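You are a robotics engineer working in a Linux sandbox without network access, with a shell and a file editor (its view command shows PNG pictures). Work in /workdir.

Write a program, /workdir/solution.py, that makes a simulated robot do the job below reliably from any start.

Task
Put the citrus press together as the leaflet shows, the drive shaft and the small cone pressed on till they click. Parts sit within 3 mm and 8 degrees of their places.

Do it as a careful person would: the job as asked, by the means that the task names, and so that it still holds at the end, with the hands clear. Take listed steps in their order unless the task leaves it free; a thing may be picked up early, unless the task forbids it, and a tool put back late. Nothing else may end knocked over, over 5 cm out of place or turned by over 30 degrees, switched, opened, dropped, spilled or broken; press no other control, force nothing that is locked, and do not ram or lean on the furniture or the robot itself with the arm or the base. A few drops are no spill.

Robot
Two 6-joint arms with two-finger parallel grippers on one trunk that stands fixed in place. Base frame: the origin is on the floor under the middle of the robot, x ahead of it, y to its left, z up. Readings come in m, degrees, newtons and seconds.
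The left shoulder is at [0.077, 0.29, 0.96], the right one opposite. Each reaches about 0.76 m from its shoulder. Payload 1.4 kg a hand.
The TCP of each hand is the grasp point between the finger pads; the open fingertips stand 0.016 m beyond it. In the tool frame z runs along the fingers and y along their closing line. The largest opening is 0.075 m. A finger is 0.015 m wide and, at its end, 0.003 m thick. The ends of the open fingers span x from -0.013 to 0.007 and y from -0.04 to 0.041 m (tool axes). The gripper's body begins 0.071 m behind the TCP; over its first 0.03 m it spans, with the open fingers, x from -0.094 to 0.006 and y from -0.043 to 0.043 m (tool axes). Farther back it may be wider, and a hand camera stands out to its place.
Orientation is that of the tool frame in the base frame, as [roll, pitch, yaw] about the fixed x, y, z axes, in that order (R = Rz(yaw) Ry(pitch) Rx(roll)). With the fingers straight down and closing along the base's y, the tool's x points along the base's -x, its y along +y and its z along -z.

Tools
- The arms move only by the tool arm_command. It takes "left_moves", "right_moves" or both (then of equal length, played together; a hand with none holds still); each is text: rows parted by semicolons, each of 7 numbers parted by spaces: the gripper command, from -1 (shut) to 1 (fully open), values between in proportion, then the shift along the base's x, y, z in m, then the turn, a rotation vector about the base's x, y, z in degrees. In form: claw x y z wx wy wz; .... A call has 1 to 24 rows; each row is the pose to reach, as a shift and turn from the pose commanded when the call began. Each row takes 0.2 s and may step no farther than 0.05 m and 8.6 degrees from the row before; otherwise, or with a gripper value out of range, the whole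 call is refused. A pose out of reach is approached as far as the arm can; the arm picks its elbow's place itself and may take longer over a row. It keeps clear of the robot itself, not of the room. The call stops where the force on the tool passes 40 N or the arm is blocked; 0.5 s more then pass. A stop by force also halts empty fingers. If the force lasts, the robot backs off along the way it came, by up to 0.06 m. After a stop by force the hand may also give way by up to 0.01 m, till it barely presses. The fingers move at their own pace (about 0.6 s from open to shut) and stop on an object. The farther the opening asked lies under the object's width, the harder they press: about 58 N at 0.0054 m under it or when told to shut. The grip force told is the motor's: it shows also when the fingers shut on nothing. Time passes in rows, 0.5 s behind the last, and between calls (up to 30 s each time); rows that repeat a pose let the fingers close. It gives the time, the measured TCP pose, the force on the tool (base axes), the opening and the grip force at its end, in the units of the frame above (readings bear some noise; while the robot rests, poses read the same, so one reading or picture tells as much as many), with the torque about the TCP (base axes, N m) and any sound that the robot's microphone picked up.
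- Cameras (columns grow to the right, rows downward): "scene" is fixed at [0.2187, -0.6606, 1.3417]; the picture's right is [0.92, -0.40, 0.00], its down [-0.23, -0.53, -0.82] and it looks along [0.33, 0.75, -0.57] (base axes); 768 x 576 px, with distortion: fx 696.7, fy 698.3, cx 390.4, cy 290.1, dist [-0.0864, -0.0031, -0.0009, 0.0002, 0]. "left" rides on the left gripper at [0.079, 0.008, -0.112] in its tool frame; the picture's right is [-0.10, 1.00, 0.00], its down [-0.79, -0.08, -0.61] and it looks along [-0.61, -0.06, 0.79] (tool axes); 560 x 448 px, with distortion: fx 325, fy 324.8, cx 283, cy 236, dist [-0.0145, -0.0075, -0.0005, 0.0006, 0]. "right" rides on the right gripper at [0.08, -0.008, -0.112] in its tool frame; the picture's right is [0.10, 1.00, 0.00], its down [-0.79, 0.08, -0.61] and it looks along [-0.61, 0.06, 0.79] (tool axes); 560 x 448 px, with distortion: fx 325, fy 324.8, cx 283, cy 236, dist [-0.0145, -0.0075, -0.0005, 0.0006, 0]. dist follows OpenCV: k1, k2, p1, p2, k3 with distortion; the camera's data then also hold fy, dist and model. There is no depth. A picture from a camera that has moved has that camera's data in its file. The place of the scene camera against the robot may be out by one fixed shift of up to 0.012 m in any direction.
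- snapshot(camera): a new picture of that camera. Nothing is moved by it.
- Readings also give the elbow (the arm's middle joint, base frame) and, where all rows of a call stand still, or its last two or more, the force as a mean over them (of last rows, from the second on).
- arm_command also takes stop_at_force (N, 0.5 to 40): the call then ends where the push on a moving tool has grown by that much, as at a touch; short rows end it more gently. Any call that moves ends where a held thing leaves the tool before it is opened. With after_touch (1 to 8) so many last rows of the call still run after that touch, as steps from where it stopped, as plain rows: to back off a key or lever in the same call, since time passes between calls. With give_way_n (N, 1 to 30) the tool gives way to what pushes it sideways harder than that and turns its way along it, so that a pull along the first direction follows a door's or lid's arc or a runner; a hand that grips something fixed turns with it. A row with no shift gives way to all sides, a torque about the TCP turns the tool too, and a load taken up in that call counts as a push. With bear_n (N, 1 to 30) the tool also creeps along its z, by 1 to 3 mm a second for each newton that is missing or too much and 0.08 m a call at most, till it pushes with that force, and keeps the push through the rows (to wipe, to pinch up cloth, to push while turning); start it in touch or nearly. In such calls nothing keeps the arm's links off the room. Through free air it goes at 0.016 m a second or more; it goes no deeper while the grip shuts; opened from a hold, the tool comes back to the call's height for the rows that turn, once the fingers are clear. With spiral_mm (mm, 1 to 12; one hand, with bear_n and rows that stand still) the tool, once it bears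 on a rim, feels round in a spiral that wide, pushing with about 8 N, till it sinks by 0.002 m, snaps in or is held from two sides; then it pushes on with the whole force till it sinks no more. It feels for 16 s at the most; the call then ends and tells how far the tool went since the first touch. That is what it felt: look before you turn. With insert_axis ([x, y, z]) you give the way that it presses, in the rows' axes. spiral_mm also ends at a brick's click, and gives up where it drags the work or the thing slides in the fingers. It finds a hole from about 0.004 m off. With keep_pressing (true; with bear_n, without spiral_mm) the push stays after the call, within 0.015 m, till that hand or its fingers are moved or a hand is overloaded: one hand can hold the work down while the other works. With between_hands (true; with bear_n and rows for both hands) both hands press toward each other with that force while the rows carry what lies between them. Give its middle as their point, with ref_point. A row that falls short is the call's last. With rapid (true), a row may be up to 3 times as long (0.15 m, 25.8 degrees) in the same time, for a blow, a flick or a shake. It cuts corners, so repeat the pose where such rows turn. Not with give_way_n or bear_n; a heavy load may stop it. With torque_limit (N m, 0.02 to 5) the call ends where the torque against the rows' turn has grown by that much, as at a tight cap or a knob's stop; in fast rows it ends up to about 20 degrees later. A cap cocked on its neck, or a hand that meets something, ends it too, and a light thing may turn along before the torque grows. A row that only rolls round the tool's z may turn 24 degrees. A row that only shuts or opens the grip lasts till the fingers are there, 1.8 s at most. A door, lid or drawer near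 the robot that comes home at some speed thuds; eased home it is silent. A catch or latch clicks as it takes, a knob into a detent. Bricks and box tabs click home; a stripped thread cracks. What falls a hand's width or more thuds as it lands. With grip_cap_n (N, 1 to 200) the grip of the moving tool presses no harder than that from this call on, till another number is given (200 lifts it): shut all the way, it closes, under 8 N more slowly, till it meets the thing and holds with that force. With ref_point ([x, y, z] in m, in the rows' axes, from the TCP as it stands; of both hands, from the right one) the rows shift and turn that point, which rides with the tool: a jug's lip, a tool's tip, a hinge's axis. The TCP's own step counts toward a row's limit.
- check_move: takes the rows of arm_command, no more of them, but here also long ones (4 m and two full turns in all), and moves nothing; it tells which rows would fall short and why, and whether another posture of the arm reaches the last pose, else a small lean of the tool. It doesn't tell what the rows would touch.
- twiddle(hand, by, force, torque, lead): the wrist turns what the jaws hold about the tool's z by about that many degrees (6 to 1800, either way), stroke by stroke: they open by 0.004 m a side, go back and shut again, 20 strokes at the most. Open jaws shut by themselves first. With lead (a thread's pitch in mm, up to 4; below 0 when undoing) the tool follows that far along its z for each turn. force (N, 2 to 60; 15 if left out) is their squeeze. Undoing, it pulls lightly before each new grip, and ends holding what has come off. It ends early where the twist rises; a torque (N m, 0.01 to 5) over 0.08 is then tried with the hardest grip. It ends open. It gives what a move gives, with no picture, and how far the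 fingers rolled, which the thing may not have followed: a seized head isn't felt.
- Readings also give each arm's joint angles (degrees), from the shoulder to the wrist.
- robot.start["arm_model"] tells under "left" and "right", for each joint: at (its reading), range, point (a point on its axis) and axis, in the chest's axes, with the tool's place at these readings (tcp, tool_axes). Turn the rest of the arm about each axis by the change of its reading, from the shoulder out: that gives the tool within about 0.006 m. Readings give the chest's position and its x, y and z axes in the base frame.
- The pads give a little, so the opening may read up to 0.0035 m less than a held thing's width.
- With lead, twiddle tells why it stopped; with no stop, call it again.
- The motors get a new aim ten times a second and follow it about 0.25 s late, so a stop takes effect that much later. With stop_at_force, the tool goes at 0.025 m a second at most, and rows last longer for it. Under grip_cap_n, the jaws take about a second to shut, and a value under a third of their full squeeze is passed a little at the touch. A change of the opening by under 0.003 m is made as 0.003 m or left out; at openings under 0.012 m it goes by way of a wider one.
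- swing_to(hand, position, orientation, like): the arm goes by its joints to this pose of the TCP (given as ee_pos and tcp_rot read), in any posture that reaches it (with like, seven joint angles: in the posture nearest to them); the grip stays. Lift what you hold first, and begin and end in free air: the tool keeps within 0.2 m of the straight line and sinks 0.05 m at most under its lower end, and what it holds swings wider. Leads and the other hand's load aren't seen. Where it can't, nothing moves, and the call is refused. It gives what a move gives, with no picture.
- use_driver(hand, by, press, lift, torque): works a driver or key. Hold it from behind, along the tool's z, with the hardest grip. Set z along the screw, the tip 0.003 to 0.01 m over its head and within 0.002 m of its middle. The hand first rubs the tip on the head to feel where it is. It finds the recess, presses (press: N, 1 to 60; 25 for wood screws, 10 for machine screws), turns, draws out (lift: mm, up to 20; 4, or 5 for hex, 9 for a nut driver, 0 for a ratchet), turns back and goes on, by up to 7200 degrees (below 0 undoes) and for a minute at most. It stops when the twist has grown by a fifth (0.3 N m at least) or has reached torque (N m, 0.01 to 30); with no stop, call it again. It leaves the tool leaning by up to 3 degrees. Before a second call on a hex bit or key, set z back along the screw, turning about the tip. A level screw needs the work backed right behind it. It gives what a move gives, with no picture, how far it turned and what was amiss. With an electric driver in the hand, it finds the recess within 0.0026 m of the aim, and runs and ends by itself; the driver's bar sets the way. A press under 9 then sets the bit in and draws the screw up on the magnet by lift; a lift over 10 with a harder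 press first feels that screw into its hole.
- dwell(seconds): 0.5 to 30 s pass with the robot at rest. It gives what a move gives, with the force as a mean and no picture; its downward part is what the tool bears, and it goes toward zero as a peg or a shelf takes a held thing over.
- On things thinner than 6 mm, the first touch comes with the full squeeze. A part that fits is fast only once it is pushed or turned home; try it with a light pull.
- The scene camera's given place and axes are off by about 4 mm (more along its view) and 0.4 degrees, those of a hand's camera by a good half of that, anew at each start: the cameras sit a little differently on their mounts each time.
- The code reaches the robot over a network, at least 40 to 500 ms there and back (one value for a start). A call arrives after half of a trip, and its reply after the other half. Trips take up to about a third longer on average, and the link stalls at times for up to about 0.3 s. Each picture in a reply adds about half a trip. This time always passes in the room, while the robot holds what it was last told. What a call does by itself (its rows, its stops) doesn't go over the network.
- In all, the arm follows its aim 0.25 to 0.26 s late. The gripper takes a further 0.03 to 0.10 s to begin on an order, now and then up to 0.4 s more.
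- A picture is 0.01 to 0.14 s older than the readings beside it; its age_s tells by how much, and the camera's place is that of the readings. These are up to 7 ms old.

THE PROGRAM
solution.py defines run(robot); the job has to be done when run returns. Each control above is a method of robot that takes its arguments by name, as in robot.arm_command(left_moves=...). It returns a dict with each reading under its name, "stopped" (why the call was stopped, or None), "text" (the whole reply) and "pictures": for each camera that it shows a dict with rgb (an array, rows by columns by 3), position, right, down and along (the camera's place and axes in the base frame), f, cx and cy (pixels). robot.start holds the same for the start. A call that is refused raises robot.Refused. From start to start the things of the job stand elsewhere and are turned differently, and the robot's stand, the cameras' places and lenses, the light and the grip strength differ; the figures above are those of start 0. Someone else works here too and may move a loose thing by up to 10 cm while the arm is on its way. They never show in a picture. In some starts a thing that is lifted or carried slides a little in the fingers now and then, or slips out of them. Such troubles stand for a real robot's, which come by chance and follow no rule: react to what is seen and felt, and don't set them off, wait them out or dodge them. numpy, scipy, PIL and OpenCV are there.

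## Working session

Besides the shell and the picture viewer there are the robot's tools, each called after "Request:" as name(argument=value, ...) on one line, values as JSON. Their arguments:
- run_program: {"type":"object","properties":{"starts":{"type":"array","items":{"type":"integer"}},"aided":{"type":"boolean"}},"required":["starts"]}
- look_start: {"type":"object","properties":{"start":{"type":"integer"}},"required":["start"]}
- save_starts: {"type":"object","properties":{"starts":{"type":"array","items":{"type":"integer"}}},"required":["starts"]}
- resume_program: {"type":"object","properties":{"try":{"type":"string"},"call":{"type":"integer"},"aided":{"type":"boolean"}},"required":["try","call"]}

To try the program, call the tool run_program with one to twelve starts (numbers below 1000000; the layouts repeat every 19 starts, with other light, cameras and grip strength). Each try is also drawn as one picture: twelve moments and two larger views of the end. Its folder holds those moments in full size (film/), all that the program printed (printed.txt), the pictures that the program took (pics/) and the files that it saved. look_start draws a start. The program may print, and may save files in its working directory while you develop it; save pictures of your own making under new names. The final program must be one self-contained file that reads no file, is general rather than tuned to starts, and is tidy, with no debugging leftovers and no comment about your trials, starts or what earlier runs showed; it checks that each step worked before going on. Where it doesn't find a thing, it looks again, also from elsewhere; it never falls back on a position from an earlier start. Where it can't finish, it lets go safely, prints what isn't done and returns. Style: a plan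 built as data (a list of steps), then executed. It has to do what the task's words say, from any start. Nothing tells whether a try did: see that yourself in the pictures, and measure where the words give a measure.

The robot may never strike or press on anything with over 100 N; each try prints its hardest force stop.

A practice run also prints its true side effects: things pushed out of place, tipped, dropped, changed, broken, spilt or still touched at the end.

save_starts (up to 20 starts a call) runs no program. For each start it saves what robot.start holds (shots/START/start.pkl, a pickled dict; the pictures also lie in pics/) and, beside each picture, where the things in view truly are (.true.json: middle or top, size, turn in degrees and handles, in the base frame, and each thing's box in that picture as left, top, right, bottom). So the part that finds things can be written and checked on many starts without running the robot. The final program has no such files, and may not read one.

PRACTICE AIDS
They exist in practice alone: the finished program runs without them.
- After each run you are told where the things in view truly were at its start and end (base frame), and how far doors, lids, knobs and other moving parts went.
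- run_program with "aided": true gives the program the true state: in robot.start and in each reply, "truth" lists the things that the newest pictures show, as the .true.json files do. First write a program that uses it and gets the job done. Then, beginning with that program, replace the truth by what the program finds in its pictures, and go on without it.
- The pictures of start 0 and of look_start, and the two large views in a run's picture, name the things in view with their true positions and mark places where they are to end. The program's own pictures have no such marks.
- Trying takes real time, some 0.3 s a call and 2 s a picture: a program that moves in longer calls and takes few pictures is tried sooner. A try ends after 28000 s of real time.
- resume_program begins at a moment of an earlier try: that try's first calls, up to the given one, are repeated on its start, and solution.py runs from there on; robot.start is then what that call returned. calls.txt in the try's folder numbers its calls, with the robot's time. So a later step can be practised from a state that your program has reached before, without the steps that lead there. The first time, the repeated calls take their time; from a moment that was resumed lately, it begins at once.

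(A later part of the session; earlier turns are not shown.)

```bash
cd /workdir; mkdir -p tmp; cat > tmp/m.py <<'E'
import cv2,numpy as np,json
ims=[cv2.imread(f'shots/{i}/pics/000_scene.png') for i in range(19)]
for i,im in enumerate(ims): cv2.putText(im,str(i),(10,40),0,1.3,(0,0,255),3)
ims.append(ims[0]*0)
for k in range(5):
    a=ims[4*k:4*k+4]
    cv2.imwrite(f'tmp/sc{k}.png',np.vstack([np.hstack(a[:2]),np.hstack(a[2:])]))
im=cv2.imread('shots/0/pics/000_scene.png')
src=np.float32([[541,68],[775,192],[650,432],[470,268]]);dst=np.float32([[0,0],[1300,0],[1300,1100],[0,1100]])
cv2.imwrite('tmp/leaf0.png',cv2.warpPerspective(im,cv2.getPerspectiveTransform(src,dst),(1300,1100),flags=cv2.INTER_CUBIC))
for i in range(19):
    d={}
    for c in ['scene','left','right']:
        for t in json.load(open(f'shots/{i}/pics/000_{c}.true.json'))['things']: d[t['name']]=t
    print('---',i)
    for n in sorted(d): t=d[n];print('  ',n,t['centre'],t['size'],t['yaw'],t['tilt'],t['foot_top_z'],{k:v for k,v in t.items() if k not in('name','centre','size','yaw','tilt','foot_top_z','box')} or '')
E
python3 tmp/m.py
```

```text
--- 0
   citrus press base [0.596, -0.067, 0.772] [0.11, 0.11, 0.064] -90.0 0 [0.74, 0.804] 
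   clear dome [0.585, 0.255, 0.782] [0.185, 0.185, 0.084] -90.0 0 [0.74, 0.824] 
   drive shaft [0.402, 0.128, 0.79] [0.018, 0.018, 0.091] -88.0 0 [0.745, 0.836] 
   dust cover [0.5, -0.202, 0.787] [0.103, 0.103, 0.094] -90.0 0 [0.74, 0.834] 
   green jar lid [0.415, 0.33, 0.746] [0.054, 0.054, 0.013] -90.0 0 [0.74, 0.753] 
   juice jug [0.629, 0.08, 0.766] [0.131, 0.096, 0.052] 50.0 0 [0.74, 0.792] 
   large cone [0.352, -0.139, 0.765] [0.058, 0.058, 0.05] 25.0 0 [0.74, 0.789] 
   pulp strainer [0.629, -0.205, 0.752] [0.102, 0.102, 0.024] -91.0 0 [0.74, 0.764] 
   pulp wiper [0.478, 0.041, 0.753] [0.074, 0.074, 0.027] -98.0 0 [0.74, 0.767] 
   red jar lid [0.415, 0.42, 0.746] [0.054, 0.054, 0.013] -90.0 0 [0.74, 0.753] 
   seal ring [0.397, -0.221, 0.745] [0.03, 0.029, 0.011] -131.0 0 [0.74, 0.751] 
   shaft holder [0.402, 0.128, 0.751] [0.052, 0.052, 0.022] -88.0 0 [0.74, 0.762] 
   small cone [0.486, -0.058, 0.759] [0.049, 0.049, 0.038] 45.0 0 [0.74, 0.778] 
--- 1
   citrus press base [0.49, 0.028, 0.772] [0.11, 0.11, 0.064] -96.0 0 [0.74, 0.804] 
   clear dome [0.485, 0.355, 0.782] [0.185, 0.185, 0.084] -90.0 0 [0.74, 0.824] 
   drive shaft [0.306, 0.172, 0.79] [0.018, 0.018, 0.091] -93.0 0 [0.745, 0.836] 
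   dust cover [0.407, -0.114, 0.787] [0.103, 0.103, 0.094] -92.0 0 [0.74, 0.834] 
   green jar lid [0.315, 0.43, 0.746] [0.054, 0.054, 0.013] -90.0 0 [0.74, 0.753] 
   juice jug [0.529, 0.18, 0.766] [0.131, 0.096, 0.052] 50.0 0 [0.74, 0.792] 
   large cone [0.296, -0.065, 0.765] [0.058, 0.058, 0.05] -112.0 0 [0.74, 0.789] 
   leaflet [0.669, 0.035, 0.885] [0.42, 0.136, 0.29] -90.0 0 [0.74, 1.03] 
   pulp strainer [0.53, -0.117, 0.752] [0.102, 0.102, 0.024] -94.0 0 [0.74, 0.764] 
   pulp wiper [0.391, 0.195, 0.753] [0.074, 0.074, 0.027] 95.0 0 [0.74, 0.767] 
   seal ring [0.273, 0.258, 0.745] [0.03, 0.029, 0.011] 71.0 0 [0.74, 0.751] 
   shaft holder [0.306, 0.172, 0.751] [0.052, 0.052, 0.022] -93.0 0 [0.74, 0.762] 
   small cone [0.368, 0.061, 0.759] [0.049, 0.049, 0.038] -53.0 0 [0.74, 0.778] 
--- 2
   citrus press base [0.462, -0.083, 0.772] [0.11, 0.11, 0.064] -88.0 0 [0.74, 0.804] 
   clear dome [0.485, 0.255, 0.782] [0.185, 0.185, 0.084] -90.0 0 [0.74, 0.824] 
   drive shaft [0.272, 0.107, 0.79] [0.018, 0.018, 0.091] -114.0 0 [0.745, 0.836] 
   dust cover [0.391, -0.218, 0.787] [0.103, 0.103, 0.094] -83.0 0 [0.74, 0.834] 
   green jar lid [0.315, 0.33, 0.746] [0.054, 0.054, 0.013] -90.0 0 [0.74, 0.753] 
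   juice jug [0.529, 0.08, 0.766] [0.131, 0.096, 0.052] 50.0 0 [0.74, 0.792] 
   large cone [0.283, -0.127, 0.765] [0.058, 0.058, 0.05] 172.0 0 [0.74, 0.789] 
   leaflet [0.669, -0.065, 0.885] [0.42, 0.136, 0.29] -90.0 0 [0.74, 1.03] 
   pulp strainer [0.527, -0.222, 0.752] [0.102, 0.102, 0.024] -91.0 0 [0.74, 0.764] 
   pulp wiper [0.378, 0.079, 0.753] [0.074, 0.074, 0.027] -105.0 0 [0.74, 0.767] 
   red jar lid [0.315, 0.42, 0.746] [0.054, 0.054, 0.013] -90.0 0 [0.74, 0.753] 
   seal ring [0.35, -0.049, 0.745] [0.03, 0.029, 0.011] 114.0 0 [0.74, 0.751] 
   shaft holder [0.272, 0.107, 0.751] [0.052, 0.052, 0.022] -114.0 0 [0.74, 0.762] 
   small cone [0.259, -0.007, 0.759] [0.049, 0.049, 0.038] 131.0 0 [0.74, 0.778] 
--- 3
   citrus press base [0.496, -0.029, 0.772] [0.11, 0.11, 0.064] -80.0 0 [0.74, 0.804] 
   clear dome [0.535, 0.305, 0.782] [0.185, 0.185, 0.084] -90.0 0 [0.74, 0.824] 
   drive shaft [0.339, 0.166, 0.79] [0.018, 0.018, 0.091] -81.0 0 [0.745, 0.836] 
   dust cover [0.447, -0.16, 0.787] [0.103, 0.103, 0.094] -90.0 0 [0.74, 0.834] 
   green jar lid [0.365, 0.38, 0.746] [0.054, 0.054, 0.013] -90.0 0 [0.74, 0.753] 
   juice jug [0.579, 0.13, 0.766] [0.131, 0.096, 0.052] 50.0 0 [0.74, 0.792] 
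   large cone [0.335, -0.156, 0.765] [0.058, 0.058, 0.05] 173.0 0 [0.74, 0.789] 
   orange jar lid [0.365, 0.56, 0.746] [0.054, 0.054, 0.013] -90.0 0 [0.74, 0.753] 
   orange yoghurt jar [0.428, 0.73, 0.773] [0.052, 0.052, 0.066] -90.0 0 [0.74, 0.806] 
   pulp strainer [0.58, -0.16, 0.752] [0.102, 0.102, 0.024] -90.0 0 [0.74, 0.764] 
   pulp wiper [0.439, 0.101, 0.753] [0.074, 0.074, 0.027] -81.0 0 [0.74, 0.767] 
   red jar lid [0.365, 0.47, 0.746] [0.054, 0.054, 0.013] -90.0 0 [0.74, 0.753] 
   seal ring [0.442, 0.177, 0.745] [0.03, 0.029, 0.011] -169.0 0 [0.74, 0.751] 
   shaft holder [0.339, 0.166, 0.751] [0.052, 0.052, 0.022] -81.0 0 [0.74, 0.762] 
   small cone [0.333, -0.057, 0.759] [0.049, 0.049, 0.038] -35.0 0 [0.74, 0.778] 
   yoghurt maker [0.53, 0.525, 0.766] [0.186, 0.186, 0.052] -90.0 0 [0.74, 0.792] 
--- 4
   citrus press base [0.515, 0.027, 0.772] [0.11, 0.11, 0.064] -88.0 0 [0.74, 0.804] 
   clear dome [0.535, 0.355, 0.782] [0.185, 0.185, 0.084] -90.0 0 [0.74, 0.824] 
   drive shaft [0.319, 0.099, 0.79] [0.018, 0.018, 0.091] -100.0 0 [0.745, 0.836] 
   dust cover [0.437, -0.115, 0.787] [0.103, 0.103, 0.094] -90.0 0 [0.74, 0.834] 
   green jar lid [0.365, 0.43, 0.746] [0.054, 0.054, 0.013] -90.0 0 [0.74, 0.753] 
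   juice jug [0.579, 0.18, 0.766] [0.131, 0.096, 0.052] 50.0 0 [0.74, 0.792] 
   large cone [0.395, 0.016, 0.765] [0.058, 0.058, 0.05] -22.0 0 [0.74, 0.789] 
   pulp strainer [0.557, -0.11, 0.752] [0.102, 0.102, 0.024] -91.0 0 [0.74, 0.764] 
   pulp wiper [0.426, 0.158, 0.753] [0.074, 0.074, 0.027] -65.0 0 [0.74, 0.767] 
   red jar lid [0.365, 0.52, 0.746] [0.054, 0.054, 0.013] -90.0 0 [0.74, 0.753] 
   seal ring [0.313, 0.173, 0.745] [0.03, 0.029, 0.011] 157.0 0 [0.74, 0.751] 
   shaft holder [0.319, 0.099, 0.751] [0.052, 0.052, 0.022] -100.0 0 [0.74, 0.762] 
   small cone [0.324, -0.098, 0.759] [0.049, 0.049, 0.038] -170.0 0 [0.74, 0.778] 
--- 5
   blue yoghurt jar [0.46, 0.585, 0.773] [0.052, 0.052, 0.066] -90.0 0 [0.74, 0.806] 
   citrus press base [0.488, -0.124, 0.772] [0.11, 0.11, 0.064] -91.0 0 [0.74, 0.804] 
   drive shaft [0.264, -0.061, 0.79] [0.018, 0.018, 0.091] -95.0 0 [0.745, 0.836] 
   dust cover [0.377, -0.249, 0.787] [0.103, 0.103, 0.094] -90.0 0 [0.74, 0.834] 
   green jar lid [0.315, 0.28, 0.746] [0.054, 0.054, 0.013] -90.0 0 [0.74, 0.753] 
   juice jug [0.529, 0.03, 0.766] [0.131, 0.096, 0.052] 50.0 0 [0.74, 0.792] 
   large cone [0.36, -0.092, 0.765] [0.058, 0.058, 0.05] 114.0 0 [0.74, 0.789] 
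   orange jar lid [0.315, 0.46, 0.746] [0.054, 0.054, 0.013] -90.0 0 [0.74, 0.753] 
   orange yoghurt jar [0.378, 0.63, 0.773] [0.052, 0.052, 0.066] -90.0 0 [0.74, 0.806] 
   pulp strainer [0.533, -0.259, 0.752] [0.102, 0.102, 0.024] -90.0 0 [0.74, 0.764] 
   pulp wiper [0.38, 0.031, 0.753] [0.074, 0.074, 0.027] -73.0 0 [0.74, 0.767] 
   red jar lid [0.315, 0.37, 0.746] [0.054, 0.054, 0.013] -90.0 0 [0.74, 0.753] 
   seal ring [0.279, -0.154, 0.745] [0.03, 0.029, 0.011] 49.0 0 [0.74, 0.751] 
   shaft holder [0.264, -0.061, 0.751] [0.052, 0.052, 0.022] -95.0 0 [0.74, 0.762] 
   small cone [0.31, 0.138, 0.759] [0.049, 0.049, 0.038] 164.0 0 [0.74, 0.778] 
   yoghurt maker [0.48, 0.425, 0.766] [0.186, 0.186, 0.052] -90.0 0 [0.74, 0.792] 
--- 6
   citrus press base [0.497, -0.081, 0.772] [0.11, 0.11, 0.064] -97.0 0 [0.74, 0.804] 
   clear dome [0.485, 0.255, 0.782] [0.185, 0.185, 0.084] -90.0 0 [0.74, 0.824] 
   drive shaft [0.277, 0.047, 0.79] [0.018, 0.018, 0.091] -65.0 0 [0.745, 0.836] 
   dust cover [0.397, -0.21, 0.787] [0.103, 0.103, 0.094] -90.0 0 [0.74, 0.834] 
   green jar lid [0.315, 0.33, 0.746] [0.054, 0.054, 0.013] -90.0 0 [0.74, 0.753] 
   juice jug [0.529, 0.08, 0.766] [0.131, 0.096, 0.052] 50.0 0 [0.74, 0.792] 
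   large cone [0.281, -0.183, 0.765] [0.058, 0.058, 0.05] -105.0 0 [0.74, 0.789] 
   leaflet [0.669, -0.065, 0.885] [0.42, 0.136, 0.29] -90.0 0 [0.74, 1.03] 
   pulp strainer [0.523, -0.215, 0.752] [0.102, 0.102, 0.024] -87.0 0 [0.74, 0.764] 
   pulp wiper [0.384, 0.057, 0.753] [0.074, 0.074, 0.027] -83.0 0 [0.74, 0.767] 
   red jar lid [0.315, 0.42, 0.746] [0.054, 0.054, 0.013] -90.0 0 [0.74, 0.753] 
   seal ring [0.36, -0.092, 0.745] [0.03, 0.029, 0.011] 125.0 0 [0.74, 0.751] 
   shaft holder [0.277, 0.047, 0.751] [0.052, 0.052, 0.022] -65.0 0 [0.74, 0.762] 
   small cone [0.258, -0.052, 0.759] [0.049, 0.049, 0.038] 173.0 0 [0.74, 0.778] 
   yoghurt maker [0.48, 0.475, 0.766] [0.186, 0.186, 0.052] -90.0 0 [0.74, 0.792] 
--- 7
   citrus press base [0.431, -0.024, 0.772] [0.11, 0.11, 0.064] -89.0 0 [0.74, 0.804] 
   clear dome [0.435, 0.305, 0.782] [0.185, 0.185, 0.084] -90.0 0 [0.74, 0.824] 
   drive shaft [0.235, 0.07, 0.79] [0.018, 0.018, 0.091] -113.0 0 [0.745, 0.836] 
   dust cover [0.339, -0.158, 0.787] [0.103, 0.103, 0.094] -85.0 0 [0.74, 0.834] 
   green jar lid [0.265, 0.38, 0.746] [0.054, 0.054, 0.013] -90.0 0 [0.74, 0.753] 
   juice jug [0.479, 0.13, 0.766] [0.131, 0.096, 0.052] 50.0 0 [0.74, 0.792] 
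   large cone [0.219, -0.185, 0.765] [0.058, 0.058, 0.05] 6.0 0 [0.74, 0.789] 
   leaflet [0.619, -0.015, 0.885] [0.42, 0.136, 0.29] -90.0 0 [0.74, 1.03] 
   pulp strainer [0.468, -0.174, 0.752] [0.102, 0.102, 0.024] -87.0 0 [0.74, 0.764] 
   pulp wiper [0.335, 0.104, 0.753] [0.074, 0.074, 0.027] -81.0 0 [0.74, 0.767] 
   seal ring [0.207, -0.105, 0.745] [0.03, 0.029, 0.011] 31.0 0 [0.74, 0.751] 
   shaft holder [0.235, 0.07, 0.751] [0.052, 0.052, 0.022] -113.0 0 [0.74, 0.762] 
   small cone [0.247, -0.028, 0.759] [0.049, 0.049, 0.038] -5.0 0 [0.74, 0.778] 
--- 8
   citrus press base [0.371, -0.076, 0.772] [0.11, 0.11, 0.064] 92.0 0 [0.74, 0.804] 
   clear dome [0.435, 0.255, 0.782] [0.185, 0.185, 0.084] -90.0 0 [0.74, 0.824] 
   drive shaft [0.217, 0.122, 0.79] [0.018, 0.018, 0.091] -84.0 0 [0.745, 0.836] 
   dust cover [0.33, -0.212, 0.787] [0.103, 0.103, 0.094] -83.0 0 [0.74, 0.834] 
   green jar lid [0.265, 0.33, 0.746] [0.054, 0.054, 0.013] -90.0 0 [0.74, 0.753] 
   juice jug [0.479, 0.08, 0.766] [0.131, 0.096, 0.052] 50.0 0 [0.74, 0.792] 
   large cone [0.223, -0.098, 0.765] [0.058, 0.058, 0.05] 163.0 0 [0.74, 0.789] 
   leaflet [0.619, -0.065, 0.885] [0.42, 0.136, 0.29] -90.0 0 [0.74, 1.03] 
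   pulp strainer [0.474, -0.223, 0.752] [0.102, 0.102, 0.024] -86.0 0 [0.74, 0.764] 
   pulp wiper [0.311, 0.076, 0.753] [0.074, 0.074, 0.027] 68.0 0 [0.74, 0.767] 
   seal ring [0.179, 0.053, 0.745] [0.03, 0.029, 0.011] -178.0 0 [0.74, 0.751] 
   shaft holder [0.217, 0.122, 0.751] [0.052, 0.052, 0.022] -84.0 0 [0.74, 0.762] 
   small cone [0.224, -0.219, 0.759] [0.049, 0.049, 0.038] 88.0 0 [0.74, 0.778] 
--- 9
   citrus press base [0.534, 0.026, 0.772] [0.11, 0.11, 0.064] -89.0 0 [0.74, 0.804] 
   clear dome [0.535, 0.355, 0.782] [0.185, 0.185, 0.084] -90.0 0 [0.74, 0.824] 
   drive shaft [0.335, 0.205, 0.79] [0.018, 0.018, 0.091] -109.0 0 [0.745, 0.836] 
   dust cover [0.446, -0.102, 0.787] [0.103, 0.103, 0.094] -87.0 0 [0.74, 0.834] 
   green jar lid [0.365, 0.43, 0.746] [0.054, 0.054, 0.013] -90.0 0 [0.74, 0.753] 
   juice jug [0.578, 0.177, 0.766] [0.131, 0.096, 0.052] 46.0 0 [0.74, 0.792] 
   large cone [0.326, -0.107, 0.765] [0.058, 0.058, 0.05] 28.0 0 [0.74, 0.789] 
   leaflet [0.719, 0.035, 0.885] [0.42, 0.136, 0.29] -90.0 0 [0.74, 1.03] 
   pulp strainer [0.571, -0.104, 0.752] [0.102, 0.102, 0.024] -91.0 0 [0.74, 0.764] 
   pulp wiper [0.44, 0.187, 0.753] [0.074, 0.074, 0.027] -91.0 0 [0.74, 0.767] 
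   seal ring [0.309, 0.046, 0.745] [0.03, 0.029, 0.011] 35.0 0 [0.74, 0.751] 
   shaft holder [0.335, 0.205, 0.751] [0.052, 0.052, 0.022] -109.0 0 [0.74, 0.762] 
   small cone [0.379, 0.09, 0.759] [0.049, 0.049, 0.038] -21.0 0 [0.74, 0.778] 
--- 10
   citrus press base [0.514, -0.085, 0.772] [0.11, 0.11, 0.064] -86.0 0 [0.74, 0.804] 
   clear dome [0.535, 0.255, 0.782] [0.185, 0.185, 0.084] -90.0 0 [0.74, 0.824] 
   drive shaft [0.362, 0.07, 0.79] [0.018, 0.018, 0.091] -84.0 0 [0.745, 0.836] 
   dust cover [0.438, -0.223, 0.787] [0.103, 0.103, 0.094] -88.0 0 [0.74, 0.834] 
   green jar lid [0.365, 0.33, 0.746] [0.054, 0.054, 0.013] -90.0 0 [0.74, 0.753] 
   juice jug [0.579, 0.08, 0.766] [0.131, 0.096, 0.052] 50.0 0 [0.74, 0.792] 
   large cone [0.332, -0.164, 0.765] [0.058, 0.058, 0.05] -63.0 0 [0.74, 0.789] 
   leaflet [0.719, -0.065, 0.885] [0.42, 0.136, 0.29] -90.0 0 [0.74, 1.03] 
   pulp strainer [0.58, -0.21, 0.752] [0.102, 0.102, 0.024] -90.0 0 [0.74, 0.764] 
   pulp wiper [0.445, 0.08, 0.753] [0.074, 0.074, 0.027] -90.0 0 [0.74, 0.767] 
   red jar lid [0.365, 0.42, 0.746] [0.054, 0.054, 0.013] -90.0 0 [0.74, 0.753] 
   seal ring [0.346, 0.164, 0.745] [0.03, 0.029, 0.011] 118.0 0 [0.74, 0.751] 
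   shaft holder [0.362, 0.07, 0.751] [0.052, 0.052, 0.022] -84.0 0 [0.74, 0.762] 
   small cone [0.363, -0.037, 0.759] [0.049, 0.049, 0.038] -102.0 0 [0.74, 0.778] 
--- 11
   citrus press base [0.603, -0.026, 0.772] [0.11, 0.11, 0.064] -96.0 0 [0.74, 0.804] 
   clear dome [0.585, 0.305, 0.782] [0.185, 0.185, 0.084] -90.0 0 [0.74, 0.824] 
   drive shaft [0.409, 0.11, 0.79] [0.018, 0.018, 0.091] -103.0 0 [0.745, 0.836] 
   dust cover [0.472, -0.052, 0.787] [0.103, 0.103, 0.094] -90.0 0 [0.74, 0.834] 
   green jar lid [0.415, 0.38, 0.746] [0.054, 0.054, 0.013] -90.0 0 [0.74, 0.753] 
   juice jug [0.629, 0.13, 0.766] [0.131, 0.096, 0.052] 50.0 0 [0.74, 0.792] 
   large cone [0.369, -0.066, 0.765] [0.058, 0.058, 0.05] -81.0 0 [0.74, 0.789] 
   pulp strainer [0.612, -0.17, 0.752] [0.102, 0.102, 0.024] -89.0 0 [0.74, 0.764] 
   pulp wiper [0.414, 0.239, 0.753] [0.074, 0.074, 0.027] -92.0 0 [0.74, 0.767] 
   red jar lid [0.415, 0.47, 0.746] [0.054, 0.054, 0.013] -90.0 0 [0.74, 0.753] 
   seal ring [0.333, 0.182, 0.745] [0.03, 0.029, 0.011] -53.0 0 [0.74, 0.751] 
   shaft holder [0.409, 0.11, 0.751] [0.052, 0.052, 0.022] -103.0 0 [0.74, 0.762] 
   small cone [0.484, -0.17, 0.759] [0.049, 0.049, 0.038] -114.0 0 [0.74, 0.778] 
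--- 12
   citrus press base [0.552, 0.024, 0.772] [0.11, 0.11, 0.064] -175.0 0 [0.74, 0.804] 
   clear dome [0.585, 0.355, 0.782] [0.185, 0.185, 0.084] -90.0 0 [0.74, 0.824] 
   drive shaft [0.378, 0.214, 0.79] [0.018, 0.018, 0.091] -80.0 0 [0.745, 0.836] 
   dust cover [0.495, -0.123, 0.787] [0.103, 0.103, 0.094] -92.0 0 [0.74, 0.834] 
   green jar lid [0.415, 0.43, 0.746] [0.054, 0.054, 0.013] -90.0 0 [0.74, 0.753] 
   juice jug [0.629, 0.18, 0.766] [0.131, 0.096, 0.052] 50.0 0 [0.74, 0.792] 
   large cone [0.424, -0.001, 0.765] [0.058, 0.058, 0.05] 151.0 0 [0.74, 0.789] 
   pulp strainer [0.62, -0.12, 0.752] [0.102, 0.102, 0.024] -82.0 0 [0.74, 0.764] 
   pulp wiper [0.477, 0.205, 0.753] [0.074, 0.074, 0.027] -98.0 0 [0.74, 0.767] 
   red jar lid [0.415, 0.52, 0.746] [0.054, 0.054, 0.013] -90.0 0 [0.74, 0.753] 
   seal ring [0.371, -0.074, 0.745] [0.03, 0.029, 0.011] 94.0 0 [0.74, 0.751] 
   shaft holder [0.378, 0.214, 0.751] [0.052, 0.052, 0.022] -80.0 0 [0.74, 0.762] 
   small cone [0.366, 0.114, 0.759] [0.049, 0.049, 0.038] 149.0 0 [0.74, 0.778] 
--- 13
   citrus press base [0.417, -0.027, 0.772] [0.11, 0.11, 0.064] -88.0 0 [0.74, 0.804] 
   clear dome [0.435, 0.305, 0.782] [0.185, 0.185, 0.084] -90.0 0 [0.74, 0.824] 
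   drive shaft [0.278, 0.053, 0.79] [0.018, 0.018, 0.091] -63.0 0 [0.745, 0.836] 
   dust cover [0.346, -0.16, 0.787] [0.103, 0.103, 0.094] -91.0 0 [0.74, 0.834] 
   green jar lid [0.265, 0.38, 0.746] [0.054, 0.054, 0.013] -90.0 0 [0.74, 0.753] 
   juice jug [0.479, 0.13, 0.766] [0.131, 0.096, 0.052] 50.0 0 [0.74, 0.792] 
   large cone [0.219, -0.178, 0.765] [0.058, 0.058, 0.05] 81.0 0 [0.74, 0.789] 
   leaflet [0.619, -0.015, 0.885] [0.42, 0.136, 0.29] -90.0 0 [0.74, 1.03] 
   pulp strainer [0.467, -0.178, 0.752] [0.102, 0.102, 0.024] 91.0 0 [0.74, 0.764] 
   pulp wiper [0.274, 0.16, 0.753] [0.074, 0.074, 0.027] -5.0 0 [0.74, 0.767] 
   red jar lid [0.265, 0.47, 0.746] [0.054, 0.054, 0.013] -90.0 0 [0.74, 0.753] 
   seal ring [0.326, -0.032, 0.745] [0.03, 0.029, 0.011] -168.0 0 [0.74, 0.751] 
   shaft holder [0.278, 0.053, 0.751] [0.052, 0.052, 0.022] -63.0 0 [0.74, 0.762] 
   small cone [0.232, -0.031, 0.759] [0.049, 0.049, 0.038] 98.0 0 [0.74, 0.778] 
--- 14
   citrus press base [0.415, 0.085, 0.772] [0.11, 0.11, 0.064] -90.0 0 [0.74, 0.804] 
   clear dome [0.435, 0.405, 0.782] [0.185, 0.185, 0.084] -90.0 0 [0.74, 0.824] 
   drive shaft [0.25, 0.193, 0.79] [0.018, 0.018, 0.091] -106.0 0 [0.745, 0.836] 
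   dust cover [0.331, -0.055, 0.787] [0.103, 0.103, 0.094] 90.0 0 [0.74, 0.834] 
   green jar lid [0.265, 0.48, 0.746] [0.054, 0.054, 0.013] -90.0 0 [0.74, 0.753] 
   juice jug [0.479, 0.23, 0.766] [0.131, 0.096, 0.052] 50.0 0 [0.74, 0.792] 
   large cone [0.217, -0.05, 0.765] [0.058, 0.058, 0.05] -16.0 0 [0.74, 0.789] 
   leaflet [0.619, 0.085, 0.885] [0.42, 0.136, 0.29] -90.0 0 [0.74, 1.03] 
   pulp strainer [0.47, -0.047, 0.752] [0.102, 0.102, 0.024] -99.0 0 [0.74, 0.764] 
   pulp wiper [0.341, 0.202, 0.753] [0.074, 0.074, 0.027] -89.0 0 [0.74, 0.767] 
   red jar lid [0.265, 0.57, 0.746] [0.054, 0.054, 0.013] -90.0 0 [0.74, 0.753] 
   seal ring [0.261, 0.318, 0.745] [0.03, 0.029, 0.011] -6.0 0 [0.74, 0.751] 
   shaft holder [0.25, 0.193, 0.751] [0.052, 0.052, 0.022] -106.0 0 [0.74, 0.762] 
   small cone [0.287, 0.067, 0.759] [0.049, 0.049, 0.038] -117.0 0 [0.74, 0.778] 
   yoghurt maker [0.43, 0.625, 0.766] [0.186, 0.186, 0.052] -90.0 0 [0.74, 0.792] 
--- 15
   citrus press base [0.485, -0.123, 0.772] [0.11, 0.11, 0.064] -84.0 0 [0.74, 0.804] 
   clear dome [0.485, 0.205, 0.782] [0.185, 0.185, 0.084] -90.0 0 [0.74, 0.824] 
   drive shaft [0.293, 0.014, 0.79] [0.018, 0.018, 0.091] -113.0 0 [0.745, 0.836] 
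   dust cover [0.397, -0.26, 0.787] [0.103, 0.103, 0.094] -90.0 0 [0.74, 0.834] 
   green jar lid [0.315, 0.28, 0.746] [0.054, 0.054, 0.013] -90.0 0 [0.74, 0.753] 
   juice jug [0.529, 0.03, 0.766] [0.131, 0.096, 0.052] 50.0 0 [0.74, 0.792] 
   large cone [0.28, -0.266, 0.765] [0.058, 0.058, 0.05] -48.0 0 [0.74, 0.789] 
   leaflet [0.669, -0.115, 0.885] [0.42, 0.136, 0.29] -90.0 0 [0.74, 1.03] 
   pulp strainer [0.53, -0.26, 0.752] [0.102, 0.102, 0.024] -90.0 0 [0.74, 0.764] 
   pulp wiper [0.389, -0.007, 0.753] [0.074, 0.074, 0.027] -88.0 0 [0.74, 0.767] 
   red jar lid [0.315, 0.37, 0.746] [0.054, 0.054, 0.013] -90.0 0 [0.74, 0.753] 
   seal ring [0.308, -0.077, 0.745] [0.03, 0.029, 0.011] -170.0 0 [0.74, 0.751] 
   shaft holder [0.293, 0.014, 0.751] [0.052, 0.052, 0.022] -113.0 0 [0.74, 0.762] 
   small cone [0.352, -0.158, 0.759] [0.049, 0.049, 0.038] -9.0 0 [0.74, 0.778] 
--- 16
   citrus press base [0.515, 0.035, 0.772] [0.11, 0.11, 0.064] -90.0 0 [0.74, 0.804] 
   clear dome [0.535, 0.355, 0.782] [0.185, 0.185, 0.084] -90.0 0 [0.74, 0.824] 
   drive shaft [0.362, 0.17, 0.79] [0.018, 0.018, 0.091] -100.0 0 [0.745, 0.836] 
   dust cover [0.374, -0.099, 0.787] [0.103, 0.103, 0.094] 87.0 0 [0.74, 0.834] 
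   green jar lid [0.365, 0.43, 0.746] [0.054, 0.054, 0.013] -90.0 0 [0.74, 0.753] 
   juice jug [0.579, 0.18, 0.766] [0.131, 0.096, 0.052] 50.0 0 [0.74, 0.792] 
   large cone [0.324, 0.002, 0.765] [0.058, 0.058, 0.05] -85.0 0 [0.74, 0.789] 
   leaflet [0.719, 0.035, 0.885] [0.42, 0.136, 0.29] -90.0 0 [0.74, 1.03] 
   pulp strainer [0.522, -0.108, 0.752] [0.102, 0.102, 0.024] 162.0 0 [0.74, 0.764] 
   pulp wiper [0.445, 0.18, 0.753] [0.074, 0.074, 0.027] -90.0 0 [0.74, 0.767] 
   red jar lid [0.365, 0.52, 0.746] [0.054, 0.054, 0.013] -90.0 0 [0.74, 0.753] 
   seal ring [0.323, 0.254, 0.745] [0.03, 0.029, 0.011] -90.0 0 [0.74, 0.751] 
   shaft holder [0.362, 0.17, 0.751] [0.052, 0.052, 0.022] -100.0 0 [0.74, 0.762] 
   small cone [0.408, 0.081, 0.759] [0.049, 0.049, 0.038] 132.0 0 [0.74, 0.778] 
--- 17
   citrus press base [0.395, -0.041, 0.772] [0.11, 0.11, 0.064] 0.0 0 [0.74, 0.804] 
   clear dome [0.485, 0.305, 0.782] [0.185, 0.185, 0.084] -90.0 0 [0.74, 0.824] 
   drive shaft [0.267, 0.146, 0.79] [0.018, 0.018, 0.091] -118.0 0 [0.745, 0.836] 
   dust cover [0.397, -0.16, 0.787] [0.103, 0.103, 0.094] -90.0 0 [0.74, 0.834] 
   green jar lid [0.315, 0.38, 0.746] [0.054, 0.054, 0.013] -90.0 0 [0.74, 0.753] 
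   juice jug [0.529, 0.13, 0.766] [0.131, 0.096, 0.052] 50.0 0 [0.74, 0.792] 
   large cone [0.278, -0.173, 0.765] [0.058, 0.058, 0.05] 135.0 0 [0.74, 0.789] 
   leaflet [0.669, -0.015, 0.885] [0.42, 0.136, 0.29] -90.0 0 [0.74, 1.03] 
   pulp strainer [0.525, -0.191, 0.752] [0.102, 0.102, 0.024] 93.0 0 [0.74, 0.764] 
   pulp wiper [0.363, 0.154, 0.753] [0.074, 0.074, 0.027] -88.0 0 [0.74, 0.767] 
   red jar lid [0.315, 0.47, 0.746] [0.054, 0.054, 0.013] -90.0 0 [0.74, 0.753] 
   seal ring [0.498, -0.054, 0.745] [0.03, 0.029, 0.011] 152.0 0 [0.74, 0.751] 
   shaft holder [0.267, 0.146, 0.751] [0.052, 0.052, 0.022] -118.0 0 [0.74, 0.762] 
   small cone [0.284, 0.044, 0.759] [0.049, 0.049, 0.038] 51.0 0 [0.74, 0.778] 
--- 18
   citrus press base [0.431, -0.087, 0.772] [0.11, 0.11, 0.064] -91.0 0 [0.74, 0.804] 
   clear dome [0.435, 0.255, 0.782] [0.185, 0.185, 0.084] -90.0 0 [0.74, 0.824] 
   drive shaft [0.237, 0.088, 0.79] [0.018, 0.018, 0.091] -97.0 0 [0.745, 0.836] 
   dust cover [0.35, -0.216, 0.787] [0.103, 0.103, 0.094] -89.0 0 [0.74, 0.834] 
   green jar lid [0.265, 0.33, 0.746] [0.054, 0.054, 0.013] -90.0 0 [0.74, 0.753] 
   juice jug [0.479, 0.08, 0.766] [0.131, 0.096, 0.052] 50.0 0 [0.74, 0.792] 
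   large cone [0.243, -0.227, 0.765] [0.058, 0.058, 0.05] 171.0 0 [0.74, 0.789] 
   leaflet [0.619, -0.065, 0.885] [0.42, 0.136, 0.29] -90.0 0 [0.74, 1.03] 
   pulp strainer [0.48, -0.21, 0.752] [0.102, 0.102, 0.024] -90.0 0 [0.74, 0.764] 
   pulp wiper [0.337, 0.043, 0.753] [0.074, 0.074, 0.027] -86.0 0 [0.74, 0.767] 
   seal ring [0.247, -0.152, 0.745] [0.03, 0.029, 0.011] 65.0 0 [0.74, 0.751] 
   shaft holder [0.237, 0.088, 0.751] [0.052, 0.052, 0.022] -97.0 0 [0.74, 0.762] 
   small cone [0.27, -0.077, 0.759] [0.049, 0.049, 0.038] -118.0 0 [0.74, 0.778] 
```

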